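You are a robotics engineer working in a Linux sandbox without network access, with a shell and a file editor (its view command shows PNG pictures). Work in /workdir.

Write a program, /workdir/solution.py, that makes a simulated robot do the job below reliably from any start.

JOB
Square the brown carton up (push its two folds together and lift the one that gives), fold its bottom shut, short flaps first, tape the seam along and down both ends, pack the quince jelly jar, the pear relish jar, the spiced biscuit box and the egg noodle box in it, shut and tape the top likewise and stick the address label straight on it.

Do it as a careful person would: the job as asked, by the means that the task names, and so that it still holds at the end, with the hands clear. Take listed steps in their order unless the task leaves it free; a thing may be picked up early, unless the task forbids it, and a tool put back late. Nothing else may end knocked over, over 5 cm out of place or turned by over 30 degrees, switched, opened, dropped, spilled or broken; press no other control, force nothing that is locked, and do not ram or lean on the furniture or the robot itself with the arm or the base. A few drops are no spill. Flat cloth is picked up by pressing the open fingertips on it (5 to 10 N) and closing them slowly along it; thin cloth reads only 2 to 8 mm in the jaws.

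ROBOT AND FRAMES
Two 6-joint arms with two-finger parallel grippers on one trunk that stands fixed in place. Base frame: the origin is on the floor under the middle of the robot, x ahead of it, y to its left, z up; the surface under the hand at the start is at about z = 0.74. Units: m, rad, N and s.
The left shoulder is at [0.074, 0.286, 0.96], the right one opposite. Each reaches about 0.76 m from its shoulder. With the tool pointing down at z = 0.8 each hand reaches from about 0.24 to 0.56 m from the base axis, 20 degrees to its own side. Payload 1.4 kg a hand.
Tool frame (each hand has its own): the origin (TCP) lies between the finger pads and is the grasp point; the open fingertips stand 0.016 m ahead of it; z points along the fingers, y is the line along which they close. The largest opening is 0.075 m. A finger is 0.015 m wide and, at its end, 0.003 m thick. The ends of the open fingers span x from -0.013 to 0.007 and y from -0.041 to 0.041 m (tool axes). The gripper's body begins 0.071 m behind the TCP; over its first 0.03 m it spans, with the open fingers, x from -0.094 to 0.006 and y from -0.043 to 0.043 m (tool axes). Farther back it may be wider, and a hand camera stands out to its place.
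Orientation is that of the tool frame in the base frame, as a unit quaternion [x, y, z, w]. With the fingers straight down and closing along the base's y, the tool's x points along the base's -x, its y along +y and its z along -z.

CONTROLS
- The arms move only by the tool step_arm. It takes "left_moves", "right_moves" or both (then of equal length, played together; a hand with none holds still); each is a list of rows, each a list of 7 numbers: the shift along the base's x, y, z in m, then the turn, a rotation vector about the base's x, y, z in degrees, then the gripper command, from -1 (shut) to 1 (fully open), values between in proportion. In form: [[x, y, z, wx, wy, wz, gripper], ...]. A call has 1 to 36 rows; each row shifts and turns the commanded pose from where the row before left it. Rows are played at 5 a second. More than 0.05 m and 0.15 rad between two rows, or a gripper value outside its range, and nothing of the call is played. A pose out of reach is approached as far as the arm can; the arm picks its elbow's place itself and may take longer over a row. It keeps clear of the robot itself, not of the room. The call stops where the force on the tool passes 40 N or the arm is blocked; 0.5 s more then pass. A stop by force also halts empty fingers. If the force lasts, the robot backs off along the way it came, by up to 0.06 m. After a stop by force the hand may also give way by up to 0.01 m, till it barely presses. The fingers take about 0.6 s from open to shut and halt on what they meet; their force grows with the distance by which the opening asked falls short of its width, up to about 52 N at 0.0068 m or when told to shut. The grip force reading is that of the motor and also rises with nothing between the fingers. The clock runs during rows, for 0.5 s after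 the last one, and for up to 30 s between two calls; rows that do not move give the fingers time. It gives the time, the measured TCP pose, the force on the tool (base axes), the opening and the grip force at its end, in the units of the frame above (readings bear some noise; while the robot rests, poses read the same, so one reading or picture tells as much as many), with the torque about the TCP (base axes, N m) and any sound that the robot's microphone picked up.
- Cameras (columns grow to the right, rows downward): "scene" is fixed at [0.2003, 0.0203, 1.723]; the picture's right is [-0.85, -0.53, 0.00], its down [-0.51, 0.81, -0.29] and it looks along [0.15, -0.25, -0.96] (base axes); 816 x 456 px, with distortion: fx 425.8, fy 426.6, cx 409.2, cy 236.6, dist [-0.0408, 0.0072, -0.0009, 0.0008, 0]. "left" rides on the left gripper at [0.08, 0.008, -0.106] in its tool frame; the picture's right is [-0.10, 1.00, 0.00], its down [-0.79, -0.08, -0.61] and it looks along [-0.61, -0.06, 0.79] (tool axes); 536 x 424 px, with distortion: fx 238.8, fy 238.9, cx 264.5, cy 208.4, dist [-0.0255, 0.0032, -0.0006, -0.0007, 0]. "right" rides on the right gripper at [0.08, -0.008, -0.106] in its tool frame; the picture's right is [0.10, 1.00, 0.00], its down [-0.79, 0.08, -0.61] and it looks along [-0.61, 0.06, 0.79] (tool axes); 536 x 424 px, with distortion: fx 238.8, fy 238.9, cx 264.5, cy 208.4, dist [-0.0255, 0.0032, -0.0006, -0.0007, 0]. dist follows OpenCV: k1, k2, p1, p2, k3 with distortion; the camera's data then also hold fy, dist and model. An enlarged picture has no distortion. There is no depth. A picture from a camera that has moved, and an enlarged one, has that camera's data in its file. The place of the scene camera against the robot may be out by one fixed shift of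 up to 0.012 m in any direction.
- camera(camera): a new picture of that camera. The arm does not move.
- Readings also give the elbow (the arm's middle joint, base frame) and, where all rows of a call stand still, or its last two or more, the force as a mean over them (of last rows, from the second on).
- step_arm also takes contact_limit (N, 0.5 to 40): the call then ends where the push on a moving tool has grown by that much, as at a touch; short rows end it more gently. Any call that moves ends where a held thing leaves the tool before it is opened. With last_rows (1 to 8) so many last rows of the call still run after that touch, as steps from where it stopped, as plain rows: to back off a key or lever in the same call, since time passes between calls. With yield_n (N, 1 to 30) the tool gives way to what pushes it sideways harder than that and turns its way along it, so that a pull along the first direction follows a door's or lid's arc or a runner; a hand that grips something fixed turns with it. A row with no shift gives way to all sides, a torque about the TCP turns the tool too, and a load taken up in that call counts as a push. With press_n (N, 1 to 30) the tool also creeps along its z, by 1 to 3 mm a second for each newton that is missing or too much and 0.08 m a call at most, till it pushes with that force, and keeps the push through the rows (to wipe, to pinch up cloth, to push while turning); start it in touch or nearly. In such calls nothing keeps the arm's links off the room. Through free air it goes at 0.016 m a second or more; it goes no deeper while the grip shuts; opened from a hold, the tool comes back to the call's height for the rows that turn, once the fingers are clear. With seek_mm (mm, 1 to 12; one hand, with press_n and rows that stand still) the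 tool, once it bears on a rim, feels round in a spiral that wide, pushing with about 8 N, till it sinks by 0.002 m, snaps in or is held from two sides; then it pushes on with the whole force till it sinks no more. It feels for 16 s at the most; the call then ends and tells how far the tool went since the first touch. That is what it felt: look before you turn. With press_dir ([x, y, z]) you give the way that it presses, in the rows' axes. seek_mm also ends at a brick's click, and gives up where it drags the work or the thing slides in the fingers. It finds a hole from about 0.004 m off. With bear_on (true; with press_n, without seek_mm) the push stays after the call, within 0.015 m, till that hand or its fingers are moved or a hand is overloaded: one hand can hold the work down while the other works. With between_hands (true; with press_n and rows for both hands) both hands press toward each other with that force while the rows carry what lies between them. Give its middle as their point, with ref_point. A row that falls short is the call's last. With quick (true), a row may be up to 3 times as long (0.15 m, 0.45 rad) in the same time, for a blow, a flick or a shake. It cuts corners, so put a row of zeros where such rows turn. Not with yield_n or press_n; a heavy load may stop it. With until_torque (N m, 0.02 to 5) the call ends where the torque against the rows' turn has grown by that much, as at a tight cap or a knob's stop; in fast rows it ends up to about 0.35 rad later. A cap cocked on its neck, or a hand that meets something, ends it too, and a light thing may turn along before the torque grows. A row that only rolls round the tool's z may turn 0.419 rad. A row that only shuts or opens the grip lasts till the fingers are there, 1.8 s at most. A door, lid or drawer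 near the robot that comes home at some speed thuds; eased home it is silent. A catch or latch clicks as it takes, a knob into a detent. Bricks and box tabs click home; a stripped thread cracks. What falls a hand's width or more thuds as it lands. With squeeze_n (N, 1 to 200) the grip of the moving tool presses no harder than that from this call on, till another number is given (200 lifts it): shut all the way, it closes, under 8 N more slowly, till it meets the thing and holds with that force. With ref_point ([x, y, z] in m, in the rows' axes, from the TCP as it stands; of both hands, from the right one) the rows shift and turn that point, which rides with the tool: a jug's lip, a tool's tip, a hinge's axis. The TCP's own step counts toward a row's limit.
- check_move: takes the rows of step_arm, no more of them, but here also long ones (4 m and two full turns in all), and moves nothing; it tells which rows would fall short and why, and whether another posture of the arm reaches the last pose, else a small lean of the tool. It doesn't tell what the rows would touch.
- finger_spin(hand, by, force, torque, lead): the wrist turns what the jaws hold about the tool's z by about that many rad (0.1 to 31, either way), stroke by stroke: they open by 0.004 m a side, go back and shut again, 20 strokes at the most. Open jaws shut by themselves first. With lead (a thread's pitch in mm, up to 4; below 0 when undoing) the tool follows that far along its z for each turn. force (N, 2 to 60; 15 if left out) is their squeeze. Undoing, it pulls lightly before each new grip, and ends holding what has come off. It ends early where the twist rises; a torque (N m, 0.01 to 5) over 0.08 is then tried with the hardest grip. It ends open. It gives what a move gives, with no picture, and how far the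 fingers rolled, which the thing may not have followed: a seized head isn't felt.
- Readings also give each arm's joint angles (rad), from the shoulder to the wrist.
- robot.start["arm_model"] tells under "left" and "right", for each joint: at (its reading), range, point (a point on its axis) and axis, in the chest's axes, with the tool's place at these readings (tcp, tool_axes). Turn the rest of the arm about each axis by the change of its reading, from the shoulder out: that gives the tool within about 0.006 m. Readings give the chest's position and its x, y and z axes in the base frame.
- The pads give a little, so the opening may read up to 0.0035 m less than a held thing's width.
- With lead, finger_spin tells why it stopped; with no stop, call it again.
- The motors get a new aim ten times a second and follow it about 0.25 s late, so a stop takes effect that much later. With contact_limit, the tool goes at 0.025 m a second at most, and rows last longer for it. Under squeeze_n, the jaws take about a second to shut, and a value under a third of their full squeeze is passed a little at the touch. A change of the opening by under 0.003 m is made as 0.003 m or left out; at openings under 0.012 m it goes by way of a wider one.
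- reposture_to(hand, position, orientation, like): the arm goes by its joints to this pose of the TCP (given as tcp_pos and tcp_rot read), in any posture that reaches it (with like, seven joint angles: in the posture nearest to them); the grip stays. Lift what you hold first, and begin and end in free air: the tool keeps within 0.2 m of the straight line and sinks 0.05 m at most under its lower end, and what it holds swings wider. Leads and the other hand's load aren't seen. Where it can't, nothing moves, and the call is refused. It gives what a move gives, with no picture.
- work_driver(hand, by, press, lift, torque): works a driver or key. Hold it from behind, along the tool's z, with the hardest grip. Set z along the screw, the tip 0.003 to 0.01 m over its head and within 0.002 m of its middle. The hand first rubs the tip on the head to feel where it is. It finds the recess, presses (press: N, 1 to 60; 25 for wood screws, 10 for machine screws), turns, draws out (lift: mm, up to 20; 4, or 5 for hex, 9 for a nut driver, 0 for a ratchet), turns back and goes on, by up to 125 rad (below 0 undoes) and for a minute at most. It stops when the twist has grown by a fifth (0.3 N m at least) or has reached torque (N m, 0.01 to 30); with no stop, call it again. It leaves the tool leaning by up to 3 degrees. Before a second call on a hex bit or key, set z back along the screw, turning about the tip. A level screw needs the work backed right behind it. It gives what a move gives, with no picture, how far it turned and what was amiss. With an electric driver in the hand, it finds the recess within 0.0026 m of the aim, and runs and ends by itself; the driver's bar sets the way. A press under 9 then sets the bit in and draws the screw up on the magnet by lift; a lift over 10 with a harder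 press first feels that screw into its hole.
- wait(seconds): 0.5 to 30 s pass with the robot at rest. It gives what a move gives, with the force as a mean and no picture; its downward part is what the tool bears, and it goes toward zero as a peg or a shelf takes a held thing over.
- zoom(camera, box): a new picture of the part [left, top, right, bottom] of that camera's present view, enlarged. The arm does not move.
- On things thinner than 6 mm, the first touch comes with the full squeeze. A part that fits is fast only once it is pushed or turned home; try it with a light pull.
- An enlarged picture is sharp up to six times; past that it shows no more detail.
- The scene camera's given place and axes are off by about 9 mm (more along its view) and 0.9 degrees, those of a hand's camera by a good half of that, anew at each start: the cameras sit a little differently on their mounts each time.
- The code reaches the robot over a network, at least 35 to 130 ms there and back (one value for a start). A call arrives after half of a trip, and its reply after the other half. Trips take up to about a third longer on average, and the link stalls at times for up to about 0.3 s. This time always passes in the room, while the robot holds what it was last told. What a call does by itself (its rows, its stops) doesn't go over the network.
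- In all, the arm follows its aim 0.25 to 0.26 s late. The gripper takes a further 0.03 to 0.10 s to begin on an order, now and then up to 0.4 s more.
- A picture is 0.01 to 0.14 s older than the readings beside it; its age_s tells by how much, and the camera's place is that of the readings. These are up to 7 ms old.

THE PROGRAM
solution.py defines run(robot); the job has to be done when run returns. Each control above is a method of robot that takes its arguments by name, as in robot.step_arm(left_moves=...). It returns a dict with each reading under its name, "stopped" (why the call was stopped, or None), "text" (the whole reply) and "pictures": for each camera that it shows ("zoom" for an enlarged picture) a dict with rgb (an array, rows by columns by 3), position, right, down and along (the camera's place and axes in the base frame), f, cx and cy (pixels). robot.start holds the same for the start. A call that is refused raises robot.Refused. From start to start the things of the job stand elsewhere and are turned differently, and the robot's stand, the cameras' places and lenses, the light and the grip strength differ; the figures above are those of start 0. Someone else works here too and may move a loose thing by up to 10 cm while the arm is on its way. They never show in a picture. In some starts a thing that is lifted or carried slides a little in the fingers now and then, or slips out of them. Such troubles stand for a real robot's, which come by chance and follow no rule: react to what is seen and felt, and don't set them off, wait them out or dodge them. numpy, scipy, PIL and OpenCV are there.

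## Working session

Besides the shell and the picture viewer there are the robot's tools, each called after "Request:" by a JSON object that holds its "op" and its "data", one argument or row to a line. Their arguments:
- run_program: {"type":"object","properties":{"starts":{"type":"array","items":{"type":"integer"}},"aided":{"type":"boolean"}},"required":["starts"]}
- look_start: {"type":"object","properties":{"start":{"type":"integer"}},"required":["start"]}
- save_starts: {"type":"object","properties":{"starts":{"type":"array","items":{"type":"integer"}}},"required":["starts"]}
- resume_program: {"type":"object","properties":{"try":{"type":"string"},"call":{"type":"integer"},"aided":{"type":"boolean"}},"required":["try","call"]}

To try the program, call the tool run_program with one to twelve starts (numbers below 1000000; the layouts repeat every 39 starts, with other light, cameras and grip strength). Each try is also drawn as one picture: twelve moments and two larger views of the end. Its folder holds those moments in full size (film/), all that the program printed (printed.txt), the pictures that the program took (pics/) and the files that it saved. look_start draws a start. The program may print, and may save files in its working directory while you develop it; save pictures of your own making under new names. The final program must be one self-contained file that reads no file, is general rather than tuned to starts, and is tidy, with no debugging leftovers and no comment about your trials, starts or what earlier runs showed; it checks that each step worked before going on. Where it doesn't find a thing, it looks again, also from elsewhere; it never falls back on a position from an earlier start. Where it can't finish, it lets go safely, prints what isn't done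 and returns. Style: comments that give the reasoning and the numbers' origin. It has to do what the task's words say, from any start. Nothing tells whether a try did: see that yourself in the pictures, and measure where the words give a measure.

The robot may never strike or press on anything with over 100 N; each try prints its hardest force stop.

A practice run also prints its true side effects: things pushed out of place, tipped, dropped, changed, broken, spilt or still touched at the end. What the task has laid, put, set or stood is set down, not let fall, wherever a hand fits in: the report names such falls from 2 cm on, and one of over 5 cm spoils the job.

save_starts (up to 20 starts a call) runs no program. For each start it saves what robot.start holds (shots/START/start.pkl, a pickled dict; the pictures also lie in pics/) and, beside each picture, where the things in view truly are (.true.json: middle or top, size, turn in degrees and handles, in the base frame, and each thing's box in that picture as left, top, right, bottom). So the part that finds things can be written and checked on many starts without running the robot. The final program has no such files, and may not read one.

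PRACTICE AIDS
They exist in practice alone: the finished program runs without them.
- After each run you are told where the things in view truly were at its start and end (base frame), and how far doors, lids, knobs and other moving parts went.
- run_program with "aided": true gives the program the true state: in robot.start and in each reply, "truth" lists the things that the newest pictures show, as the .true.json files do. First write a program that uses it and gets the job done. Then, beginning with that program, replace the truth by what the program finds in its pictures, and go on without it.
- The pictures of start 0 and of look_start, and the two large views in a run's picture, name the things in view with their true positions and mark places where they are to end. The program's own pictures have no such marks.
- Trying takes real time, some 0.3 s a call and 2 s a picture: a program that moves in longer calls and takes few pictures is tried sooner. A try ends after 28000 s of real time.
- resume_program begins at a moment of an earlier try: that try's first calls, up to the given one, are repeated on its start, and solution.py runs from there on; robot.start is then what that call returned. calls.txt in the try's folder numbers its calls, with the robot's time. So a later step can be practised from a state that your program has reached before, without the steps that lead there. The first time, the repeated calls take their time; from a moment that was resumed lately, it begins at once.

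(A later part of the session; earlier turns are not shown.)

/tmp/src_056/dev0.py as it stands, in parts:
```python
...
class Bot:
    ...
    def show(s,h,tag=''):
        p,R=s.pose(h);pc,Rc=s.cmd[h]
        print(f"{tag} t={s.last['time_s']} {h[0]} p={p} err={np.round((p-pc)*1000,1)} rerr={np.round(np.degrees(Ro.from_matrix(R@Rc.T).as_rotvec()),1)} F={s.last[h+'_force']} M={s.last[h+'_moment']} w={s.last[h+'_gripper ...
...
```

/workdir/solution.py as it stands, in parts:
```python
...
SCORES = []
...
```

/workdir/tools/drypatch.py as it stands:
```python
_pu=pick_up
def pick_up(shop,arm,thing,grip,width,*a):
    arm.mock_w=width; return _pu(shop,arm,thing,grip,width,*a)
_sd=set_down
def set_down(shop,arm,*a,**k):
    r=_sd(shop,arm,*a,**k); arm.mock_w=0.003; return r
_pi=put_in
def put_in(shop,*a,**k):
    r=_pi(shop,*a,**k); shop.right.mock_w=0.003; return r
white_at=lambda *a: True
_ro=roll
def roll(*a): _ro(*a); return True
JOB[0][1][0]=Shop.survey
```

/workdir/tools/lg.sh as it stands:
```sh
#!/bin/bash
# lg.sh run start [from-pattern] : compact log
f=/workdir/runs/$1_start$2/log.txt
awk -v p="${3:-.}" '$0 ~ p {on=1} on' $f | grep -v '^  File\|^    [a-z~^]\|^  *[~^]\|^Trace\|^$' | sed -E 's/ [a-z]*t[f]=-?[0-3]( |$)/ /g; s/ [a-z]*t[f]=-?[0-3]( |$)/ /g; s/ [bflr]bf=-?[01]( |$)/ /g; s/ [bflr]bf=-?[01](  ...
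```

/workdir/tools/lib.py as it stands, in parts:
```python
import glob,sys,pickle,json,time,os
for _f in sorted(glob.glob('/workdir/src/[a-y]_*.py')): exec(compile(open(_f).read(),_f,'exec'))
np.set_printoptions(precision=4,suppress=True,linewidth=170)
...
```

```bash
cd /workdir; grep -n "note(\|log(\|keep(\|SCORES\|\.score\|self\.fit\b\|troubled\|DRY" src/[a-y]_*.py | grep -v "^src/dev"; head -30 src/a_math.py; python3 -c "import pyflakes" 
```

```text
src/b_rig.py:186:        log('   AIM', arm.name, (arm.strain() / FRICTION).round(1), reply['text'][:100].replace('\n', ' '))
src/e_sight.py:9:    red, green, blue = np.moveaxis(np.log(rgb.astype(np.float32) + 8), -1, 0)
src/f_things.py:69:                fits.append(self.fit(views, (*at[:2], yaw + turned), others))
src/g_shop.py:104:        self.score, key = self.rank(arm, options, boxes, mate)
src/g_shop.py:233:            self.fit = fit
src/g_shop.py:248:            fit = self.fit = Fit(lambda values: moved(arm.pose @ slid(values), thing.parts), np.zeros(3), spread, views, self.all(), 0.005)
src/g_shop.py:281:        self.fit = fit
src/h_square.py:128:    shop.note("pushed")
src/i_flaps.py:52:        shop.note("pinch")
src/i_flaps.py:100:    shop.note("stood")
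src/i_flaps.py:158:        shop.note("over")
src/i_flaps.py:181:            shop.note("prefold")
src/i_flaps.py:238:    shop.note("shorts")
src/i_flaps.py:245:    log('OFF', off.round(4))
src/i_flaps.py:258:    shop.note("part")
src/i_flaps.py:264:    shop.note("folded")
src/i_flaps.py:336:    shop.note("held")
src/j_tape.py:35:    shop.note("grip", thing.pose.p)
src/j_tape.py:62:    shop.note("down", thing.pose.p)
src/j_tape.py:164:    log('ROLL', np.round(stations[-1], 3), (shop.carton.pose.inv() @ (right.pose @ right.hold @ ROLLER)).round(3), (right.felt(right.hold @ ROLLER) @ shop.carton.pose.R).round(1))
src/j_tape.py:199:    shop.note("seam")
src/j_tape.py:244:    shop.note("wall")
src/j_tape.py:255:    shop.note("end")
src/j_tape.py:306:    shop.note("swivelled")
src/j_tape.py:381:    shop.note("clamped")
src/j_tape.py:385:    shop.note("laid")
src/k_pack.py:76:    SCORES.append(('relay', score)); log('relay', good.name, round(score, 2), key and (key[0].name, key[1].R[:, 2].round(2), key[3]))
src/k_pack.py:104:    log('right_up', good.name, _, rises, arm.name, grip.R[:, 2].round(2))
src/k_pack.py:143:        shop.note("short")
src/k_pack.py:148:    shop.note("in")
src/k_pack.py:154:    shop.note("left")
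src/k_pack.py:167:        log('direct', good.name, round(score, 2))
src/k_pack.py:189:    log('DROPPED', [(round(f[0], 2), f[1], f[3].values.round(3)) for f in found])
src/l_label.py:53:    SCORES.append(('label', score)); log('label', round(score, 2), key[0].name, aside, slope, key[2:])
src/l_label.py:114:        shop.note("label", fed.p)
src/l_label.py:121:    shop.note("over")
src/l_label.py:154:    shop.note("tacked")
src/l_label.py:180:    shop.note("stuck")
src/m_job.py:88:            troubled(shop)
import contextlib
import copy
import functools
import itertools
import math

import cv2
import numpy as np
from scipy.optimize import least_squares
from scipy.spatial.transform import Rotation

X, Y, Z = np.eye(3)
TABLE = 0.74
BOARD = TABLE + 0.008  # top of the two wooden boards


class Trouble(Exception):
    """Something has not worked; the text says what."""


class Stopped(Trouble):
    """The robot has broken off a move."""


# ---------------------------------------------------------------- geometry

def vec(*values):
    return np.array(values, float)

Traceback (most recent call last):
  File "<string>", line 1, in <module>
    import pyflakes
ModuleNotFoundError: No module named 'pyflakes'
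```

```bash
cd /workdir; cat tools/dry.py tools/dryck.py tools/vw.py tools/ckl.py; cat /tmp/dry1.txt
```

```text
"""dry.py [-v] [layouts...] : run solution.py on a kinematic mock with perception bypassed"""
import sys,pickle,runpy,os,io,contextlib,traceback,collections
exec(open('/workdir/tools/lay.py').read().split("if __name__")[0])
class Mock:
    class Refused(Exception): pass
    def __init__(s,n):
        s.start=pickle.load(open(f'/workdir/shots/{n}/start.pkl','rb')); s.t=0
        s.pose={h:Pose(s.start[h+'_tcp_pos'],Rotation.from_quat(s.start[h+'_tcp_rot']).as_matrix()) for h in('left','right')}; s.g={'left':1,'right':1}
    def rep(s,**k):
        r=dict(s.start); r.update(stopped=None,text='',time_s=round(s.t,1),heard=None)
        for h,sd in(('left',-1),('right',1)):
            arm=getattr(s.shop,h); q=arm.goal-arm.sag(arm.goal)
            r[h+'_joint angles']=np.insert(q,2,0).tolist(); r[h+'_tcp_pos']=s.pose[h].p.tolist(); r[h+'_tcp_rot']=Rotation.from_matrix(s.pose[h].R).as_quat().tolist(); r[h+'_gripper_width']=max((s.g[h]+1)*0.0375,getattr(arm,'mock_w',0.003))
        r.update(k); return r
    def step_arm(s,**kw):
        for h in('left','right'):
            for r in kw.get(h+'_moves',[]):
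                assert norm(r[:3])<=0.05 and norm(np.radians(r[3:6]))<=0.15 and abs(r[6])<=1
                s.pose[h]=Pose(s.pose[h].p+r[:3],turn(np.radians(r[3:6]))@s.pose[h].R); s.g[h]=r[6]
        s.t+=0.5+0.2*max(len(kw.get(h+'_moves',[])) for h in('left','right')); return s.rep()
    def wait(s,seconds): s.t+=seconds; return s.rep()
    def camera(s,camera): return s.rep(pictures={camera:s.start['pictures'][camera]})
    def zoom(s,camera,box): return s.rep(pictures={'zoom':s.start['pictures'][camera]})
BOARDS={5:(0.5,0.14,-90),11:(0.365,-0.005,101),25:(0.47,0.16,-90),36:(0.43,0.08,-90)}
def fake_survey(G,n,mk):
    def survey(s):
        mk.shop=s; o=layout(n); lv=G['level']; rng=np.random.default_rng(n)
        B=lv(*BOARDS[n],TABLE) if n in BOARDS else lv(*o['B'].p[:2],heading(o['B'].R[:,0]),TABLE)
        s.board.pose=B; T=o['T']; yaw=heading(B.R[:,0])
        for th,nm,d in zip(s.goods,('spiced biscuit box','egg noodle box','pear relish jar','quince jelly jar'),((-0.052,-0.044),(0.057,-0.045),(0.047,-0.13),(-0.048,-0.13))):
            p=T[nm]['centre'] if nm in T else B@vec(*d,0); th.pose=lv(*p[:2],yaw,BOARD)
        s.feeder.pose=lv(*(B@vec(0,0.075,0))[:2],yaw+90,BOARD)
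        g=(o['G'].p[0],o['G'].p[1],heading(o['G'].R[:,0])) if 'G' in o else (B.p[0]+rng.uniform(-0.02,0.02),B.p[1]-rng.uniform(0.575,0.63),rng.uniform(-8,10))
        s.gun.pose=lv(*g,BOARD); s.gun_board.pose=lv(g[0],g[1],g[2]+90,TABLE)
        e=B.p[0]-rng.uniform(0.18,0.21); s.edge=lv(e,0,0,TABLE); s.card.pose=lv(e+0.39,B.p[1]-0.3,0,TABLE)
        K=o['K']; s.carton=G['Carton'](lv(*(K@vec(0.0675,0,0))[:2],heading(K.R[:,0]))@G['Pose'](-0.0505*Y,rot(X,90)),88).resting()
        s.rig.play({a:G['joint_line'](a.side,a.goal,G['PARKED']) for a in s.rig.arms})
    return survey
def one(n,verbose):
    g=runpy.run_path(os.environ.get('SOL','/workdir/solution.py')); G=g['run'].__globals__; G['DRY']=True; mk=Mock(n); S=G['Shop']
    S.survey=fake_survey(G,n,mk); G['Arm'].strain=lambda s: np.zeros(6)
    if os.path.exists('/workdir/tools/drypatch.py'): exec(open('/workdir/tools/drypatch.py').read(),G)
    buf=io.StringIO(); err=None
    try:
        with contextlib.redirect_stdout(sys.stdout if verbose else buf): g['run'](mk)
    except Exception as e: err=(traceback.format_exc()[-500:] if type(e).__name__!='Trouble' else f'{e} '+' '.join(f'{f.name}:{f.lineno}' for f in traceback.extract_tb(e.__traceback__)[3:]))
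    return n,err,mk.t,G['SCORES']
if __name__=='__main__':
    os.makedirs('/tmp/dry',exist_ok=True); os.chdir('/tmp/dry'); v='-v' in sys.argv; ns=[int(a) for a in sys.argv[1:] if a!='-v'] or range(39)
    import multiprocessing as mp
    res=[one(n,v) for n in ns] if len(ns)==1 else mp.get_context('fork').Pool(2).starmap(one,[(n,v) for n in ns],1)
    low=collections.defaultdict(list)
    errs=collections.defaultdict(list)
    for n,err,t,sc in res:
        if err: errs[err if 'File' in err else __import__('re').sub(r'\[.*?\]','[]',err)].append(n)
    for e,l in errs.items(): print('FAIL',l,e.replace('_choose','').replace('the ',''))
    for n,err,t,sc in res:
        for w,s in sc: low[w].append((round(s,2),n))
    print('ok',sum(not r[1] for r in res),'of',len(res),'time',round(np.mean([r[2] for r in res])))
    for w,l in low.items():
      if min(l)[0]<float(os.environ.get('LOW',0.9)): print(w,'median',np.median([s for s,_ in l]).round(2),'worst',' '.join(f'{s}({n})' for s,n in sorted(l)[:5]))
"""exec me; s=mock(run,ck) gives a shop on the kinematic mock at a checkpoint"""
exec(open('/workdir/tools/dry.py').read().split("\nif __name__")[0])
G=runpy.run_path('/workdir/solution.py')['run'].__globals__; G['_register'](); G['DRY']=True; globals().update({k:v for k,v in G.items() if not k.startswith('__')})
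G['Arm'].strain=lambda s: np.zeros(6); G['Shop'].tell_apart=lambda s,*a,**k: 0; exec(open('/workdir/tools/drypatch.py').read(),G)
def mock(run,name):
    import glob
    s=pickle.load(open(sorted(glob.glob(f"/workdir/runs/{run}/ck_*_{name}.pkl"))[-1],"rb"))[0]; s.shunned=[]; mk=Mock(0); mk.shop=s; s.rig.robot=G['PX']=G['Proxy'](mk)
    rep=mk.rep
    def r2(**k):
        r=rep(**k)
        for a in s.rig.arms: r[a.name+'_joint angles']=(np.array(r[a.name+'_joint angles'])-np.insert(a.offset,2,0)).tolist()
        return r
    mk.rep=r2; return s
exec(open('/workdir/tools/ckl.py').read())
import json
from PIL import Image
def views_of(run,shop,first,last):
    """true views of calls first..last; the arms' postures come from the hand cameras' files nearest in time"""
    c=[l.split() for l in open(f'/workdir/runs/{run}/calls.txt') if l.strip() and l.strip()[0].isdigit()]
    pic=[int(x[0]) for x in c if x[-1] in('camera','zoom')]
    fs=sorted(glob.glob(f'/workdir/runs/{run}/pics/*.png'),key=lambda f:int(f.split('/')[-1].split('_')[0]))[3:]
    def raw(f):
        d=json.load(open(f[:-4]+'.json')); d=d.get('camera',d) if isinstance(d.get('camera'),dict) else d; d['rgb']=np.array(Image.open(f).convert('RGB')); return d
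    st={h:View(raw(f'/workdir/runs/{run}/pics/000_{h}.png')) for h in('left','right')}
    mounts={h:Pose(vec(0.08,0.008*(1 if h=='left' else -1),-0.106),np.column_stack([unit(v) for v in(((-0.10,1,0),(-0.79,-0.08,-0.61),(-0.61,-0.06,0.79)) if h=='left' else((0.10,1,0),(-0.79,0.08,-0.61),(-0.61,0.06,0.79)))])) for h in('left','right')}
    out=[]
    for n,f in zip(pic,fs):
        if not first<=n<=last: continue
        for arm in shop.rig.arms:
            near=[(abs(m-n-0.6),g) for m,g in zip(pic,fs) if g.endswith(arm.name+'.png') and abs(m-n)<=2]
            if near:
                U,_,W=np.linalg.svd(mounts[arm.name].R); m=Pose(mounts[arm.name].p,U@W)
                arm.read=inverse(arm.side,View(raw(min(near)[1])).pose@m.inv()); arm.aim=forward(arm.side,arm.read); arm.lead=arm.lead*0; arm.trim=arm.trim*0
        arm={'left':shop.left,'right':shop.right}.get(f[:-4].split('_')[-1])
        out.append(shop.rig.aimed(View(raw(f),arm),arm))
    return out
import sys,runpy,pickle,glob
G=runpy.run_path('/workdir/solution.py')['run'].__globals__; G['_register'](); G['DRY']=True; globals().update({k:v for k,v in G.items() if not k.startswith('__')})
def load(run,name):
    s=pickle.load(open(sorted(glob.glob(f"/workdir/runs/{run}/ck_*_{name}.pkl"))[-1],"rb"))[0]; s.shunned=[]; s.gun.parts=GUN; return s
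```

```bash
cd /workdir; cat > tools/mkfinal.py <<'EOF'
"""mkfinal.py [out] : the library without the dev hooks"""
import glob,re,sys,ast,builtins,symtable
DOC='''"""Square a flat carton up, fold and tape its bottom, pack it, fold and tape its top, and label it.

The cameras and the arms' joint offsets are calibrated first. All things are then found, and
followed throughout, by fitting their outlines to the pictures. Every step checks its result, and
one that breaks off is begun again from the state that the cameras then show.
"""
'''
src=''.join(open(f).read() for f in sorted(glob.glob('/workdir/src/[a-y]_*.py')))
out=[]
for l in src.split('\n'):
    s=l.strip()
    if re.match(r'(shop\.note\(|log\(|keep\(|SCORES\.|troubled\(|self\.fit = fit$)',s): continue
    out.append(l.replace('self.score, key =','_, key =').replace('fit = self.fit = ','fit = '))
src=DOC+'\n'.join(out)
dst=sys.argv[1] if len(sys.argv)>1 else '/workdir/solution.py'
open(dst,'w').write(src)
tree=ast.parse(src)
top=symtable.symtable(src,'s','exec'); defined={s.get_name() for s in top.get_symbols() if s.is_assigned() or s.is_imported() or s.is_namespace()}
used=set()
def walk(t):
    for s in t.get_symbols():
        n=s.get_name()
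        if s.is_referenced() and (s.is_global() or t is top):
            used.add(n)
            if n not in defined and not hasattr(builtins,n): print('UNDEFINED',n,'in',t.get_name())
    for c in t.get_children(): walk(c)
walk(top)
print('unused globals:',sorted(defined-used-{'run'}))
attrs={n.attr for n in ast.walk(tree) if isinstance(n,ast.Attribute) and isinstance(n.ctx,ast.Load)}
for c in ast.walk(tree):
    if isinstance(c,ast.ClassDef):
        for f in c.body:
            if isinstance(f,ast.FunctionDef) and not f.name.startswith('__') and f.name not in attrs: print('unused method',c.name,f.name)
print('stored only:',sorted({n.attr for n in ast.walk(tree) if isinstance(n,ast.Attribute) and isinstance(n.ctx,ast.Store)}-attrs))
for f in ast.walk(tree):
    if isinstance(f,ast.FunctionDef):
        st={n.id for n in ast.walk(f) if isinstance(n,ast.Name) and isinstance(n.ctx,ast.Store)}|{a.arg for a in f.args.args}
        ld={n.id for n in ast.walk(f) if isinstance(n,ast.Name) and isinstance(n.ctx,ast.Load)}
        if st-ld-{'_','self'}: print('unused locals',f.name,st-ld-{'_','self'})
print(len(src.split('\n')),'lines; longest',max(map(len,src.split('\n'))))
EOF
python3 tools/mkfinal.py /tmp/final.py; cat tools/drypatch.py; cat /tmp/dry1.txt
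```

```text
unused globals: []
unused method Arm felt
unused method View on_level
stored only: []
unused locals edges {'eye'}
2878 lines; longest 151
_pu=pick_up
def pick_up(shop,arm,thing,grip,width,*a):
    arm.mock_w=width; return _pu(shop,arm,thing,grip,width,*a)
_sd=set_down
def set_down(shop,arm,*a,**k):
    r=_sd(shop,arm,*a,**k); arm.mock_w=0.003; return r
_pi=put_in
def put_in(shop,*a,**k):
    r=_pi(shop,*a,**k); shop.right.mock_w=0.003; return r
white_at=lambda *a: True
_ro=roll
def roll(*a): _ro(*a); return True
JOB[0][1][0]=Shop.survey
```

```bash
cd /workdir; sed -n 1,130p src/j_tape.py
```

```text
# ---------------------------------------------------------------- picking up and setting down

def lost_load(arm):
    return arm.load and abs(arm.width - arm.girth) > 0.006


def check_load(arm):
    if lost_load(arm):
        raise Trouble(f"{arm.load.name} has slipped")


def pick_up(shop, arm, thing, grip, width, squeeze, lift, twist=0):
    """Take a thing that is so wide by a grip (the tool's pose in its frame); False if it has to be tried anew.

    The hand may come turned by twist about the upright, as the jaws turn a light thing square to them."""
    rig, opening = shop.rig, min(WIDEST, width + 0.026)

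    def hand(back=0.0):
        return thing.pose @ Pose(R=rot(Z, twist)) @ grip @ Pose(-back * Z)

    shop.go(arm, hand(0.055), grip=opening)
    if not shop.find(thing, arm):
        return False
    if norm(arm.pose.p - hand().p) > 0.07:
        shop.go(arm, hand(0.055))
    rig.move(arm, hand(0.03), step=0.015)
    rig.settle(arm)
    rig.move(arm, hand(), step=0.01)
    rig.settle(arm)
    # Shut at full speed, a finger that meets the thing first would strike it.
    rig.move(arm, arm.target, grip=width - 0.004, rows=7, squeeze_n=squeeze)
    rig.move(arm, arm.target, grip=0, rows=3)
    shop.note("grip", thing.pose.p)
    if abs(arm.width - width) < 0.006:
        # The jaws centre it and turn it square to them; the hand's other errors stay.
        arm.carry(thing, grip.inv() + (arm.pose.inv() @ hand().p) * (1, 0, 1))
        arm.source, arm.girth, thing.pose = hand() @ grip.inv(), arm.width, None
        rig.move(arm, arm.target, rows=2)
        rig.move(arm, arm.target + lift * Z, step=0.012)
        check_load(arm)
        return True
    rig.move(arm, arm.target, grip=opening, rows=5)
    rig.move(arm, arm.target @ Pose(-0.055 * Z), step=0.015)
    shop.find(thing, arm)
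    return False


def set_down(shop, arm, pose, above=0.05):
    """Lower the held thing onto its place, let that take the weight, and let go."""
    rig, thing, tool = shop.rig, arm.load, pose @ arm.hold.inv()
    shop.go(arm, tool + above * Z)
    check_load(arm)
    rig.settle(arm)
    rig.move(arm, tool + 0.01 * Z, step=0.015)
    rig.move(arm, tool, step=0.004)
    arm.carry(None)
    thing.pose, thing.floor = pose, pose.p[2]
    rig.play({arm: [arm.goal] * 3})
    arm.grip = arm.width - 0.004
    shop.note("down", thing.pose.p)
    rig.move(arm, tool, grip=min(WIDEST, arm.width + 0.024), rows=7)
    rig.move(arm, tool @ Pose(-0.055 * Z), step=0.015)


# ---------------------------------------------------------------- the tape gun
# Only with the tool's x toward the roller can the wrist lean the gun as far as the work needs.
# The wrist does not roll far enough to take it so as it lies, so it is turned on its board first.

HANDLE = 0.024
WORKING = Pose((-0.057, -0.0175, 0.027), axes(-Z, x=X))
TURNING = [Pose((-0.08, -0.0175, 0.027), rot(Y, -tilt) @ axes(-Z, x=-X)) for tilt in (0, 15, 30)]


def grasp_stations(pose, grip):
    return [(pose @ grip, 0.05), (pose @ grip @ Pose(-0.055 * Z), 0.05), (pose @ grip + 0.03 * Z, 0.05)]


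def swing_gun(shop):
    """A gun that has fallen out of reach is swung about its heavy roll, till its handle points at the robot."""
    right, gun = shop.right, shop.gun
    hub = gun.pose @ vec(*HUB, 0)
    by = float(np.clip(wrap(bearing(right, hub) - gun.place[2]), -60, 60))

    def hand(R, share, gap=0.0):
        frame, side = gun.pose.turned(rot(Z, by * share), hub), math.copysign(1, by)
        return at_point(frame @ vec(-0.125, side * (HANDLE / 2 + 0.005 + gap) - 0.0175, 0.02), R, TIP)

    leans = (lean(bearing(right, hub) + azimuth, tilt, roll) for azimuth in (-40, 0, 40) for tilt in (10, 25, 40, 50) for roll in (-90, 0, 90))
    R = shop.choose(right, [(R, [(hand(R, 0, 0.015), 0, *gun.shapes), (hand(R, 0, 0.015) + 0.05 * Z, 0), (hand(R, 1), 0)]) for R in leans],
                    shop.all(gun, shop.gun_board))
    shop.go(right, hand(R, 0, 0.015) + 0.05 * Z, grip=0)
    shop.rig.move(right, hand(R, 0, 0.015), *(hand(R, share) for share in np.linspace(0, 1, 7)), hand(R, 1, 0.02), step=0.008)
    shop.rig.move(right, right.target + 0.06 * Z)
    gun.pose = gun.pose.turned(rot(Z, 0.8 * by), hub)
    shop.find(gun, right)


def shift_gun(shop, places, then=()):
    """Lay the gun on the best of the places, where the grips then will be within reach."""
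    right, gun, boxes = shop.right, shop.gun, shop.all(shop.gun, shop.gun_board)
    grips = [grip for grip in [*TURNING, WORKING] if shop.rank(right, [(grip, grasp_stations(gun.pose, grip))], boxes)[0] > 0]
    if not grips:
        return swing_gun(shop)
    grip, place = shop.choose(right, [((grip, place), grasp_stations(gun.pose, grip) + [station for each in (grip, *then)
                                                                                      for station in grasp_stations(place, each)])
                                      for grip in grips for place in places], boxes)
    if pick_up(shop, right, gun, grip, HANDLE, 200, 0.025):
        set_down(shop, right, place, 0.025)


def take_gun(shop):
    right, gun, board = shop.right, shop.gun, shop.gun_board.pose
    if right.load:
        return
    shop.find(gun, right)
    shop.gun_home = shop.gun_home or gun.pose
    for _ in range(6):
        if gun.floor < BOARD or min(right.room(inverse(1, pose)) for pose, _ in grasp_stations(gun.pose, WORKING)) < 0.05:
            shift_gun(shop, [level(*(board @ (along * Y))[:2], yaw, BOARD) @ Pose(-vec(*HUB, 0))
                             for yaw in range(20, 76, 5) for along in (-0.06, -0.03, 0, 0.03, 0.06)], [WORKING])
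        elif pick_up(shop, right, gun, WORKING, HANDLE, 200, 0.07):
            return
    raise Trouble("the right hand does not get hold of the tape gun")


def lay_gun_down(shop):
    if shop.right.load:
        set_down(shop, shop.right, shop.right.source)
```

```bash
cd /workdir; sed -n 131,400p src/j_tape.py; cat /tmp/dry1.txt
```

```text
def return_gun(shop):
    for _ in range(4):
        shop.find(shop.gun, shop.right)
        off = shop.gun_home.inv() @ shop.gun.pose
        if norm(off.p) < 0.02 and abs(heading(off.R[:, 0])) < 12:
            return
        shift_gun(shop, [shop.gun_home])
    raise Trouble("the tape gun is not back in its place")


# ---------------------------------------------------------------- taping
# A station of the roller is its x and z in the rim's frame, how far the gun leans from level
# toward the right, and the force along x and z. Tape sticks where the roller presses with 3 N
# or more; it rips as it comes off the roll, and snaps on the blade as the gun is lifted away.

ON_TOP, ON_END = SHEET / 2 + 0.01, LONG + SHEET + 0.01
TOP_LEAN, END_LEAN = 60, 116


def gun_hand(shop, x, z, tilt):
    return shop.carton.pose @ Pose((x, 0, z), rot(Y, tilt) @ rot(X, 90)) @ Pose(-ROLLER) @ shop.right.hold.inv()


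def roll(shop, *stations):
    """Take the roller from the first station through the others; True if tape came off."""
    right, rows = shop.right, []
    for start, end in zip(np.array(stations), np.array(stations[1:])):
        count = max(2, (np.abs(end - start) / (0.008, 0.008, 5, 2, 2)).max())
        rows += [start + share * (end - start) for share in steps(0, 1, 1 / count)]
    shop.rig.play({right: [right.solve(gun_hand(shop, *row[:3])) for row in rows]},
                  {right: [(right.hold @ ROLLER, shop.carton.pose.R @ vec(row[3], 0, row[4])) for row in rows]})
    log('ROLL', np.round(stations[-1], 3), (shop.carton.pose.inv() @ (right.pose @ right.hold @ ROLLER)).round(3), (right.felt(right.hold @ ROLLER) @ shop.carton.pose.R).round(1))
    return "rip" in shop.rig.heard


def bring_gun(shop, x, z, tilt):
    """Hold the roller at a station, and look how the gun lies in the jaws."""
    shop.go(shop.right, gun_hand(shop, x, z, tilt))
    check_load(shop.right)
    shop.see_held(shop.right)
    shop.rig.move(shop.right, gun_hand(shop, x, z, tilt), rows=2)
    shop.rig.settle(shop.right)


def cut(shop, x, tilt):
    roll(shop, (x, ON_TOP, tilt, 0, -7), (x, ON_TOP, tilt, 0, 0), (x, ON_TOP + 0.02, tilt, 0, 0))
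    shop.rig.move(shop.right, gun_hand(shop, x, 0.08, tilt), gun_hand(shop, x + 0.12, 0.11, tilt), step=0.016)


def tape_seam(shop):
    """Roll tape along the seam; the left hand makes way once the roller holds the flaps down."""
    rig, left = shop.rig, shop.left
    start, end = LONG - 0.009, 0.006 - LONG
    shop.maybe = sprung_states(shop.carton)
    take_gun(shop)
    if not left.force:
        hold_longs(shop)
    bring_gun(shop, start, ON_TOP + 0.02, TOP_LEAN)
    roll(shop, (start, ON_TOP + 0.02, TOP_LEAN, 0, 0), (start, ON_TOP, TOP_LEAN, 0, 0), (start, ON_TOP, TOP_LEAN, 0, -8),
         (0.04, ON_TOP, TOP_LEAN, 0, -8))
    rig.move(left, left.target, force=-2 * Z, rows=3)
    rig.move(left, left.target + 0.015 * Z, left.target + 0.03 * Z - 0.12 * shop.carton.pose.R[:, 0], rows=3)
    shop.park(left)
    taped = roll(shop, (0.04, ON_TOP, TOP_LEAN, 0, -8), (end, ON_TOP, TOP_LEAN - 15, 0, -7))
    cut(shop, end, TOP_LEAN - 15)
    shop.go(shop.right, gun_hand(shop, ON_END + 0.04, 0.03, END_LEAN))
    shop.note("seam")
    if not taped:
        raise Trouble("no tape came off along the seam")
    for turned in (0, 45):
        shop.face(left, shop.carton.pose @ (-LONG / 2 * X), 0.16, turned)
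        if seen_flat(shop):
            return
    raise Trouble("the tape does not hold the long flaps flat")


def brace(shop):
    """Straddle the upper left edge: one finger holds the carton down, the other backs its end wall."""
    rig, left, rim = shop.rig, shop.left, shop.carton.pose
    options = []
    for tilt in (35, 45, 55, 62):
        for sign in (1, -1):
            for askew in (0, 10, 20):
                R = rot(Z, askew) @ axes(X * sin(tilt) - Z * cos(tilt), x=sign * Y)
                pose = rim @ at_point(vec(0.02 * cos(tilt) - LONG - SHEET, 0, SHEET / 2 - 0.02 * sin(tilt)), R, TIP)
                options.append((pose, [(pose, 0.04, *shop.carton.shapes), (pose @ BACK, 0.04)]))
    pose = shop.choose(left, options)
    shop.go(left, pose @ BACK, grip=0.04)
    if shop.carton_moved():
        return brace(shop)
    rig.move(left, pose + 0.008 * Z - 0.008 * rim.R[:, 0], step=0.012)
    rig.settle(left)
    rig.move(left, pose - 0.003 * rim.R[:, 0], force=-2 * Z, rows=4)
    rig.move(left, pose, force=-7 * Z + 1.5 * rim.R[:, 0], rows=4)


def tape_end(shop):
    """Roll tape up the right end wall, and on over the seam's tape."""
    rig, left = shop.rig, shop.left
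    low, high, start = -0.048, -0.008, LONG - 0.007
    turn_to_work(shop)
    take_gun(shop)
    shop.go(shop.right, gun_hand(shop, ON_END + 0.04, 0.03, END_LEAN))
    brace(shop)
    shop.see_carton()
    bring_gun(shop, ON_END + 0.015, low, END_LEAN)
    taped = [roll(shop, (ON_END + 0.015, low, END_LEAN, 0, 0), (ON_END, low, END_LEAN, -2, 0))]
    rig.play({left: [left.goal]}, {left: (TIP, -7 * Z + 3.5 * shop.carton.pose.R[:, 0])})
    taped += [roll(shop, (ON_END, low, END_LEAN, -2, 0), (ON_END, low, END_LEAN, -5.5, 0))]
    taped += [roll(shop, (ON_END, a, END_LEAN, -5.5, 0), (ON_END, b, END_LEAN, -5.5, 0))
              for a, b in itertools.pairwise(np.linspace(low, high, 5))]
    shop.note("wall")
    roll(shop, (ON_END, high, END_LEAN, -5.5, 0), (ON_END, high, END_LEAN, -2, 0))
    rig.play({left: [left.goal]}, {left: (TIP, -7 * Z)})
    roll(shop, (ON_END, high, END_LEAN, -2, 0), (ON_END + 0.008, high, END_LEAN, 0, 0), (ON_END + 0.006, ON_TOP + 0.012, END_LEAN - 15, 0, 0),
         (start, ON_TOP + 0.014, TOP_LEAN, 0, 0))
    shop.see_carton()
    roll(shop, (start, ON_TOP + 0.014, TOP_LEAN, 0, 0), (start, ON_TOP, TOP_LEAN, 0, 0), (start, ON_TOP, TOP_LEAN, 0, -7),
         (0.05, ON_TOP, TOP_LEAN, 0, -7))
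    cut(shop, 0.05, TOP_LEAN)
    rig.move(left, left.target, rows=3)
    let_go(shop, left, 0.05)
    shop.note("end")
    if sum(taped) < 2:
        raise Trouble("the tape has not stuck to the end wall")


# ---------------------------------------------------------------- turning the carton with both hands

def choose_both(shop, options, stations):
    """The best option for each hand, where stations(arm, option) lists their stations side by side."""
    left, right = shop.rig.arms
    keys = {right: shop.choose(right, [(key, stations(right, key)) for key in options(right)], mate=False)}
    mates = [shop.mate(left, pose, width) for pose, width, *_ in stations(right, keys[right])]
    return keys | {left: shop.choose(left, [(key, stations(left, key)) for key in options(left)], mate=mates)}


def swivel(shop, wall, by):
    """Clamp the shut carton between a fingertip of each hand, and slide it onto the work place, turned
    clockwise by so much. wall is the direction, in the carton's own axes, of the right hand's side."""
    rig, deep = shop.rig, SHEET + (WIDE if wall % 180 else LONG)
    # Set off by 10 degrees, the squeeze does most of the turning, and the slippery fingers still do not slide.
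    offset = 0.18 * deep * np.clip(by / 30, -1, 1)

    def state(share):
        start = shop.carton.pose
        return shop.carton.but(pose=Pose(start.p + share * (work_place(shop).p - start.p) * (1, 1, 0), rot(Z, -by * share) @ start.R))

    def inward(arm, share):
        return -arm.side * state(share).pose.R @ rot(Z, wall) @ X

    def hand(arm, key, share, gap=0.0):
        frame = state(share).pose @ Pose(R=rot(Z, wall))
        R = rot(Z, heading(frame.R[:, 0]) * key[1]) @ key[0]
        return at_point(frame @ vec(arm.side * (deep + gap), -arm.side * offset, -0.016), R, foremost(R, inward(arm, share)))

    def options(arm):
        return [(lean(arm.side * azimuth, tilt, roll), follows) for azimuth in range(0, 121, 30)
                for tilt in ((30, 45, 60) if arm is shop.left else (2, 8, 15, 25))
                for roll in range(-180, 180, 30) for follows in (0, 0.5, 1)]

    states = [(share, gap, state(share).shapes) for share, gap in ((0, 0), (1, 0), (0.33, 0), (0.67, 0), (0, 0.012), (1, 0.012))]
    keys = choose_both(shop, options, lambda arm, key: [(hand(arm, key, share, gap), 0, *shapes) for share, gap, shapes in states])
    shop.go_both(lambda arm: hand(arm, keys[arm], 0, 0.012), 0)
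    if shop.carton_moved():
        return
    shop.maybe = [state(share) for share in (1, 0.8, 0.6, 0.4, 0.2, 0)]
    rig.settle(*rig.arms)
    rig.play({arm: arm.line(hand(arm, keys[arm], 0), rows=5) for arm in rig.arms})
    rows = [(0, squeeze) for squeeze in (1, 2, 3, 4.5, 4.5)] + [(share, 4.5) for share in steps(0, 1, 4 / max(40, by))]
    rows += [(1, squeeze) for squeeze in (4.5, 4.5, 4.5, 3, 1.5, 0)]
    rig.play({arm: [arm.solve(hand(arm, keys[arm], share)) for share, _ in rows] for arm in rig.arms},
             {arm: [(TIP, squeeze * inward(arm, share)) for share, squeeze in rows] for arm in rig.arms})
    shop.note("swivelled")
    rig.play({arm: arm.line(hand(arm, keys[arm], 1, 0.012), rows=3) for arm in rig.arms})
    for arm in rig.arms:
        shop.back_off(arm)
    shop.see_carton(guesses=shop.maybe, shift=0.012)
    shop.maybe = []


def turn_to_work(shop, beyond=0):
    """Swivel the shut carton till it stands on the work place, or turned clockwise beyond that."""
    for tries in range(6):
        off = work_place(shop).inv() @ shop.carton.pose
        to_go = wrap(heading(off.R[:, 0]) + beyond - 135) + 135
        if abs(to_go) < 7 + tries and norm(off.p[:2]) < 0.02 + 0.005 * tries:
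            return
        lay_gun_down(shop)
        # The right hand can bear on a wall that faces between straight ahead and 120 degrees to the right.
        spare = {wall: wrap(heading(shop.carton.pose.R[:, 0]) + wall) + 120 for wall in (0, 90, 180, 270)}
        # The fingers slip along the walls, so a mere shift needs the walls that lie across it.
        across = {wall: abs(off.p @ off.R @ rot(Z, wall) @ X) * (abs(to_go) < 15) for wall in spare}
        wall = min((wall for wall in spare if -5 < spare[wall] < 130 + min(0, to_go)),
                   key=lambda wall: (max(0, to_go - spare[wall]), -across[wall], spare[wall]))
        swivel(shop, wall, min(to_go, spare[wall]))
    raise Trouble("the carton does not turn")


def change_ends(shop):
    """Count the other end as the right one, which is the only one that the gun can reach."""
    shop.carton = shop.carton.but(pose=shop.carton.pose @ Pose(R=rot(Z, 180)))


def lay_over(shop):
    """Clamp the standing carton by its ends, and lay it on its far wall with the open end toward the robot.

    Each hand is open and bears with the pad of its outer finger, as the fingers' backs are slippery.
    They hold it toward the wall that has to come up, so that its own weight helps it over."""
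    rig, pivot, place = shop.rig, vec(0, -0.032, -0.045), work_place(shop)

    def state(share):
        R = shop.carton.pose.toward(lying.pose, share).R
        moving = shop.carton.but(pose=at_point((1 - share) * (shop.carton.pose @ pivot) + share * (lying.pose @ pivot), R, pivot))
        return moving.but(pose=moving.pose + (TABLE - moving.lowest + 0.006 * sin(180 * share) ** 0.5) * Z)

    def hand(arm, key, share, gap=0.0):
        frame, (R, follows) = frames[share], key
        R = frame.R @ rot(X, max(0, 90 * share - follows)) @ R
        pad = vec(0, np.sign(arm.side * R[:, 1] @ frame.R[:, 0]) * WIDEST / 2, TIP[2])
        return at_point(frame @ (pivot + arm.side * (LONG + SHEET + gap) * X), R, pad)

    def both(shares, gap, squeeze, press=0):
        rig.play({arm: arm.line(*(hand(arm, keys[arm], share, gap) for share in shares)) for arm in rig.arms},
                 {arm: (TIP, -arm.side * squeeze * place.R[:, 0] - press * Z) for arm in rig.arms})

    def options(arm):
        # At these slants the inner finger stays 1 cm or more off the near wall.
        return [(rot(X, raised) @ axes(-arm.side * X * cos(slant) - Z * sin(slant), x=sign * Y), follows)
                for slant, raised in ((30, 55), (30, 70), (38, 60), (38, 75), (45, 70), (45, 85)) for sign in (1, -1) for follows in (55, 70)]

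    if shop.carton.floored:
        return
    lying = shop.carton.but(pose=place @ Pose(0.075 * Y, rot(X, -90)))
    lying = lying.but(pose=lying.pose + (TABLE - lying.lowest) * Z)
    shop.maybe = [Carton(lying.pose @ Pose(-DEEP * Z, rot(X, 180)), -lying.skew, floored=True), shop.carton]
    shares = np.linspace(0, 1, 21)
    for _ in range(4):
        frames = {share: state(share).pose for share in shares}
        states = [(share, gap, state(share).shapes) for share, gap in ((0, 0.02), (1, 0.02), *((share, 0) for share in shares[::5]))]
        keys = choose_both(shop, options, lambda arm, key: [(hand(arm, key, share, gap), WIDEST, *shapes) for share, gap, shapes in states])
        shop.go_both(lambda arm: hand(arm, keys[arm], 0, 0.02), WIDEST)
        if not shop.carton_moved():
            break
    rig.settle(*rig.arms)
    for gap in (0.005, 0):
        both([0] * 3, gap, 0)
    both([0] * 4, 0, 6)
    shop.note("clamped")
    for k in range(1, 21, 4):  # in stages, for the carton to follow
        both(shares[k:k + 4], 0, 6)
    both([1] * 3, 0, 6, 1.5)
    shop.note("laid")
    both([1] * 3, 0, 0)
    both([1] * 3, 0.02, 0)
    shop.carton = shop.maybe[0]
    shop.park(shop.left)
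    if not shop.see_carton(shop.right, guesses=shop.maybe, shift=0.012).floored:
        raise Trouble("the carton has not gone over")
ok 6 of 6 time 1194
<pin_lower_flap:1621 push_folds:1660> median 1.12 worst -0.35(11) 0.55(16) 1.11(7) 1.12(0) 1.16(20)
<take_flap:1729 take_short:1798> median 0.76 worst 0.09(0) 0.09(6) 0.09(7) 0.09(11) 0.09(16)
<take_flap:1729 square_up:1839> median 1.09 worst 0.6(16) 1.03(11) 1.07(0) 1.11(6) 1.15(7)
<press_shorts:1908 fold_shut:1967> median 0.58 worst 0.39(11) 0.58(0) 0.58(0) 0.58(6) 0.58(6)
<take_flap:1729 fold_long:1942> median 1.0 worst 0.47(6) 0.47(11) 0.66(0) 0.7(7) 0.74(0)
<choose_both:2294 swivel:2322> median 1.18 worst 0.87(16) 1.0(11) 1.03(0) 1.03(0) 1.03(11)
<choose_both:2294 lay_over:2400> median 1.32 worst 0.73(11) 1.15(0) 1.32(6) 1.32(7) 1.32(20)
relay median 0.8 worst 0.68(6) 0.8(6) 0.8(6) 0.8(6) 0.8(7)
label median 0.92 worst 0.59(20) 0.9(6) 0.91(0) 0.94(7) 1.06(11)
```

```bash
cd /workdir; export OMP_NUM_THREADS=1; ls runs/056_start50/ck* runs/056_start94/ck* | xargs -n1 basename | tr '\n' ' '; W=170 tools/lg.sh 056 50 | head -60
```

```text
ck_0036_64.3_survey.pkl ck_0547_942.0_open_carton.pkl ck_0557_962.1_clear_hands.pkl ck_0036_63.5_survey.pkl ck_0098_201.7_open_carton.pkl ck_0116_235.4_stand_to_fold.pkl ck_0154_303.9_square_up.pkl ck_0177_338.1_start_folds.pkl ck_0285_497.7_fold_shut.pkl ck_0424_722.6_tape_seam.pkl ck_0461_769.1_change_ends.pkl ck_0461_769.1_tape_end.pkl ck_0590_981.8_tape_end.pkl ck_0600_1000.1_lay_gun_down.pkl ck_0625_1041.8_lay_over.pkl ck_0643_1076.0_stand_to_pack.pkl ck_0651_1078.5_find_goods.pkl ck_0716_1170.0_pack_next.pkl ck_0747_1213.5_pack_next.pkl ck_0865_1347.6_pack_next.pkl ck_0868_1356.4_clear_hands.pkl [36 64s] == ck survey
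[36 64s] choose r 1.37 #1/20 az=6 tilt=5 x=[-0.8 0.6 -0.1] 0.0s <slide_to_board:1556>
[39 90s] SEE q=0.63 n=2 0s d=[-2. 1.] p=[0.348 -0.364 0.746] yaw=-64.2 skew=88.0 | C=[0.353, -0.291, 0.742] yaw=-66 tilt=0 lw=2 <carton_moved:1518>
[46 99s] SEE q=0.69 n=2 0s d=[-20. -8.] p=[0.384 -0.27 0.746] yaw=-78.8 skew=88.0 | C=[0.415, -0.209, 0.742] yaw=-81 tilt=0 lw=2 <slide_to_board:1567>
[46 99s] choose r 1.39 #1/20 az=20 tilt=5 x=[-0.9 0.4 -0.1] 0.0s <slide_to_board:1556>
[49 102s] SEE q=0.70 n=2 0s d=[0. -1.] p=[0.385 -0.271 0.746] yaw=-78.7 skew=88.0 | C=[0.415, -0.209, 0.742] yaw=-81 tilt=0 lw=2 <carton_moved:1518>
[56 108s] SEE q=0.69 n=2 0s d=[-15. -1.] p=[0.392 -0.266 0.746] yaw=-77.5 skew=88.0 | C=[0.421, -0.204, 0.742] yaw=-80 tilt=0 lw=2 <slide_to_board:1567>
[56 108s] choose r 1.40 #4/8 az=59 tilt=28 x=[-0.9 -0.2 -0.3] 0.0s <push_folds:1629>
[64 119s] SEE q=0.71 n=2 0s d=[3. -1.] p=[0.395 -0.267 0.745] yaw=-76.5 skew=88.5 | C=[0.423, -0.202, 0.742] yaw=-79 tilt=0 lw=2 <push_folds:1636>
[64 119s] choose l 0.23 #100/602 az=-36 tilt=40 x=[-0.4 0.7 -0.6] 0.2s s0:touch7 0.003, s0:touch5 0.003, s1:mate 0.005 <pin_lower_flap:1599>
[74 151s] NOTE pushed l: F=[4.1 -0. -5.9] err=[-5. -0. -0.] w=0.0000 r: F=[0.8 15.6 -9.4] err=[36. -76. 22.] w=0.0749 C=[0.425, -0.186, 0.797] yaw=-76 tilt=35 bbf=2 lw=2 
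[79 156s] SEE q=0.59 n=3 1s d=[5. 3.] p=[0.4 -0.264 0.746] yaw=-79.1 skew=88.1 | C=[0.43, -0.203, 0.742] yaw=-82 tilt=0 lw=2 <open_carton:1660>
[82 156s] SEE q=0.60 n=3 0s d=[-0. -1.] p=[0.399 -0.265 0.745] yaw=-78.9 skew=88.3 | C=[0.43, -0.203, 0.742] yaw=-82 tilt=0 lw=2 <open_carton:1661>
[82 156s] choose r 1.40 #4/8 az=58 tilt=28 x=[-0.9 -0.2 -0.3] 0.0s <push_folds:1629>
[88 164s] SEE q=0.61 n=3 0s d=[2. 2.] p=[0.401 -0.262 0.745] yaw=-78.2 skew=88.5 | C=[0.431, -0.2, 0.742] yaw=-81 tilt=0 lw=2 <push_folds:1636>
[88 164s] choose l 0.57 #163/602 az=-28 tilt=40 x=[-0.3 0.8 -0.6] 0.2s s0:touch7 0.007, s0:touch5 0.007, s1:mate 0.009 <pin_lower_flap:1599>
[97 188s] NOTE pushed l: F=[3.4 0.6 -5.1] err=[-4. 0. -0.] w=0.0000 r: F=[0.3 14.4 -9.4] err=[38. -69. 26.] w=0.0749 C=[0.434, -0.181, 0.797] yaw=-77 tilt=36 lw=2
[102 193s] SEE q=0.64 n=3 1s d=[2. 2.] p=[0.403 -0.261 0.746] yaw=-79.1 skew=88.2 | C=[0.434, -0.201, 0.742] yaw=-82 tilt=0 lw=2 <open_carton:1660>
[105 193s] SEE q=0.62 n=3 0s d=[-0. -0.] p=[0.403 -0.261 0.746] yaw=-79.1 skew=88.1 | C=[0.434, -0.201, 0.742] yaw=-82 tilt=0 lw=2 <open_carton:1661>
[105 193s] choose r 1.40 #4/8 az=58 tilt=28 x=[-0.9 -0.2 -0.3] 0.0s <push_folds:1629>
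[114 204s] SEE q=0.56 n=3 0s d=[1. 2.] p=[0.405 -0.258 0.746] yaw=-78.3 skew=87.8 | C=[0.435, -0.198, 0.742] yaw=-81 tilt=0 lw=2 <push_folds:1636>
[114 204s] choose l 0.57 #163/602 az=-28 tilt=40 x=[-0.3 0.8 -0.6] 0.3s s0:touch7 0.007, s0:touch5 0.007, s1:chest+12 0.015 <pin_lower_flap:1599>
[123 228s] NOTE pushed l: F=[3.5 0.5 -5.1] err=[-4. -0. -0.] w=0.0000 r: F=[0. 14.4 -9. ] err=[39. -70. 26.] w=0.0749 C=[0.437, -0.17, 0.807] yaw=-78 tilt=44 lw=2
[128 233s] SEE q=0.57 n=3 1s d=[1. -2.] p=[0.406 -0.261 0.746] yaw=-82.0 skew=87.6 | C=[0.44, -0.203, 0.742] yaw=-85 tilt=0 lw=2 <open_carton:1660>
[131 233s] SEE q=0.57 n=3 0s d=[0. -0.] p=[0.406 -0.261 0.746] yaw=-82.0 skew=87.7 | C=[0.44, -0.203, 0.742] yaw=-85 tilt=0 lw=2 <open_carton:1661>
[131 233s] choose r 1.40 #4/8 az=55 tilt=28 x=[-0.9 -0.1 -0.3] 0.0s <push_folds:1629>
[137 240s] SEE q=0.58 n=3 0s d=[4. 2.] p=[0.411 -0.259 0.746] yaw=-79.7 skew=88.2 | C=[0.443, -0.198, 0.742] yaw=-83 tilt=0 lw=2 <push_folds:1636>
[137 240s] choose l 0.69 #235/602 az=-20 tilt=40 x=[-0.3 0.8 -0.5] 0.3s s0:touch5 0.008, s0:touch7 0.009, s1:chest+12 0.013 <pin_lower_flap:1599>
[147 268s] NOTE pushed l: F=[3.6 0.5 -5.5] err=[-4. -2. -1.] w=0.0000 r: F=[-1.5 8. -4.7] err=[28. -30. 19.] w=0.0749 C=[0.45, -0.165, 0.806] yaw=-78 tilt=43 lw=2
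[152 273s] SEE q=0.60 n=3 1s d=[-0. 0.] p=[0.41 -0.259 0.746] yaw=-83.1 skew=87.8 | C=[0.445, -0.202, 0.742] yaw=-86 tilt=0 lw=2 <open_carton:1660>
[155 273s] SEE q=0.62 n=3 0s d=[-0. 0.] p=[0.41 -0.258 0.746] yaw=-83.1 skew=88.0 | C=[0.445, -0.202, 0.742] yaw=-86 tilt=0 lw=2 <open_carton:1661>
[155 273s] TROUBLE Traceback (most recent call last): | File "solution.py", line 2803, in carry_out | step(shop) | ~~~~^^^^^^ | File "solution.py", line 1663, in open_car
[156 273s] NOTE trouble l: F=[0.2 -0.4 -0. ] err=[-0. 1. -8.] w=0.0000 r: F=[0. -0.1 0.2] err=[-2. -0. -1.] w=0.0746 C=[0.445, -0.202, 0.742] yaw=-86 tilt=0 lw=2
[162 289s] SEE q=0.80 n=2 1s d=[-2. 1.] p=[0.408 -0.257 0.747] yaw=-83.5 skew=87.4 folds=[0, -1, 7, -2] | C=[0.445, -0.202, 0.742] yaw=-86 tilt=0 <take_stock:2786>
[162 289s] choose l 1.40 #31/60 az=-58 tilt=45 x=[-0.4 0.6 -0.7] 0.0s <face:1388>
[166 297s] SEE q=0.78 n=3 1s d=[0. -1.] p=[0.408 -0.258 0.746] yaw=-83.4 skew=87.9 folds=[-2, 2, 5, -3] | C=[0.445, -0.202, 0.742] yaw=-86 tilt=0 lw=2 <take_stock:2789>
[168 297s] FIND the biscuit box q=0.84 [0.433 -0.023 104.491] moved [-2. 11. -0.] <find_goods:2540>
[169 297s] FIND the noodle box q=0.87 [0.406 0.083 104.865] moved [-4. 12. 2.] <find_goods:2540>
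[170 297s] FIND a jar q=0.66 [0.49 0.095 0. ] moved [-5. 13. 0.] <find_goods:2540>
[172 297s] FIND a jar q=0.53 [0.513 0.002 0. ] moved [-1. 14. 0.] <find_goods:2540>
[175 308s] choose r 1.38 #17/20 az=19 tilt=35 x=[-0.8 -0.3 -0.6] 0.0s <slide_to_board:1556>
[178 313s] SEE q=0.61 n=2 0s d=[0. 0.] p=[0.408 -0.258 0.746] yaw=-83.8 skew=87.9 folds=[-2, 2, 5, -3] | C=[0.445, -0.202, 0.742] yaw=-86 tilt=0 lw=2 <carton_moved:1518>
[185 320s] SEE q=0.71 n=2 0s d=[-4. 9.] p=[0.402 -0.255 0.746] yaw=-79.6 skew=87.9 folds=[-2, 2, 5, -3] | C=[0.435, -0.196, 0.742] yaw=-82 tilt=0 lw=2 <slide_to_board:156
[185 320s] choose r 1.40 #4/8 az=57 tilt=28 x=[-0.9 -0.2 -0.3] 0.0s <push_folds:1629>
[193 330s] SEE q=0.70 n=2 0s d=[4. 3.] p=[0.406 -0.252 0.746] yaw=-78.0 skew=87.9 folds=[-2, 2, 5, -3] | C=[0.437, -0.192, 0.742] yaw=-80 tilt=0 lw=2 <push_folds:1636>
[193 330s] choose l 0.58 #163/602 az=-28 tilt=40 x=[-0.4 0.8 -0.6] 0.3s s0:touch5 0.007, s0:touch7 0.007, s0:black 0.013 <pin_lower_flap:1599>
[204 363s] NOTE pushed l: F=[3.5 0.5 -5. ] err=[-3. -0. -1.] w=0.0000 r: F=[-1.3 9.2 -5. ] err=[29. -34. 19.] w=0.0749 C=[0.439, -0.165, 0.806] yaw=-78 tilt=43 lw=2
[209 368s] SEE q=0.64 n=3 1s d=[0. -2.] p=[0.406 -0.254 0.746] yaw=-80.6 skew=87.9 folds=[-2, 2, 5, -3] | C=[0.44, -0.195, 0.742] yaw=-83 tilt=0 lw=2 <open_carton:1660>
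[212 368s] SEE q=0.65 n=3 0s d=[0. 0.] p=[0.407 -0.254 0.746] yaw=-80.6 skew=88.1 folds=[-2, 2, 5, -3] | C=[0.44, -0.195, 0.742] yaw=-83 tilt=0 lw=2 <open_carton:1661>
[212 368s] choose r 1.40 #4/8 az=56 tilt=28 x=[-0.9 -0.2 -0.3] 0.0s <push_folds:1629>
[221 379s] SEE q=0.61 n=3 0s d=[4. 5.] p=[0.41 -0.249 0.747] yaw=-78.8 skew=87.3 folds=[-2, 2, 5, -3] | C=[0.442, -0.19, 0.742] yaw=-81 tilt=0 lw=2 <push_folds:1636>
[221 379s] choose l 0.69 #235/602 az=-19 tilt=40 x=[-0.3 0.8 -0.5] 0.3s s0:touch5 0.008, s0:touch7 0.010, s1:chest+12 0.013 <pin_lower_flap:1599>
[231 406s] NOTE pushed l: F=[3.3 0.7 -4.5] err=[-3. 0. 0.] w=0.0000 r: F=[-0.2 8.9 -7. ] err=[28. -33. 19.] w=0.0749 C=[0.443, -0.162, 0.806] yaw=-78 tilt=43 lw=2
[236 411s] SEE q=0.67 n=3 1s d=[1. -2.] p=[0.412 -0.251 0.746] yaw=-80.5 skew=88.0 folds=[-2, 2, 5, -3] | C=[0.445, -0.192, 0.742] yaw=-83 tilt=0 lw=2 <open_carton:1660>
[239 411s] SEE q=0.67 n=3 0s d=[0. -0.] p=[0.412 -0.251 0.746] yaw=-80.5 skew=88.1 folds=[-2, 2, 5, -3] | C=[0.445, -0.192, 0.742] yaw=-83 tilt=0 lw=2 <open_carton:1661>
[239 411s] choose r 1.40 #4/8 az=56 tilt=28 x=[-0.9 -0.2 -0.3] 0.0s <push_folds:1629>
[245 418s] SEE q=0.64 n=3 0s d=[3. 4.] p=[0.415 -0.247 0.746] yaw=-79.2 skew=87.6 folds=[-2, 2, 5, -3] | C=[0.447, -0.188, 0.742] yaw=-82 tilt=0 lw=2 <push_folds:1636>
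[245 418s] choose l 0.69 #235/602 az=-19 tilt=40 x=[-0.3 0.8 -0.5] 0.3s s0:touch5 0.008, s0:touch7 0.010, s0:black 0.012 <pin_lower_flap:1599>
[255 442s] NOTE pushed l: F=[3.7 0.3 -5.4] err=[-4. 0. -1.] w=0.0000 r: F=[0.3 8.7 -7.9] err=[24. -32. 21.] w=0.0749 C=[0.447, -0.16, 0.806] yaw=-78 tilt=43 lw=2
[260 447s] SEE q=0.66 n=3 1s d=[1. -0.] p=[0.416 -0.247 0.746] yaw=-80.6 skew=87.9 folds=[-2, 2, 5, -3] | C=[0.451, -0.189, 0.742] yaw=-83 tilt=0 lw=2 <open_carton:1660>
```

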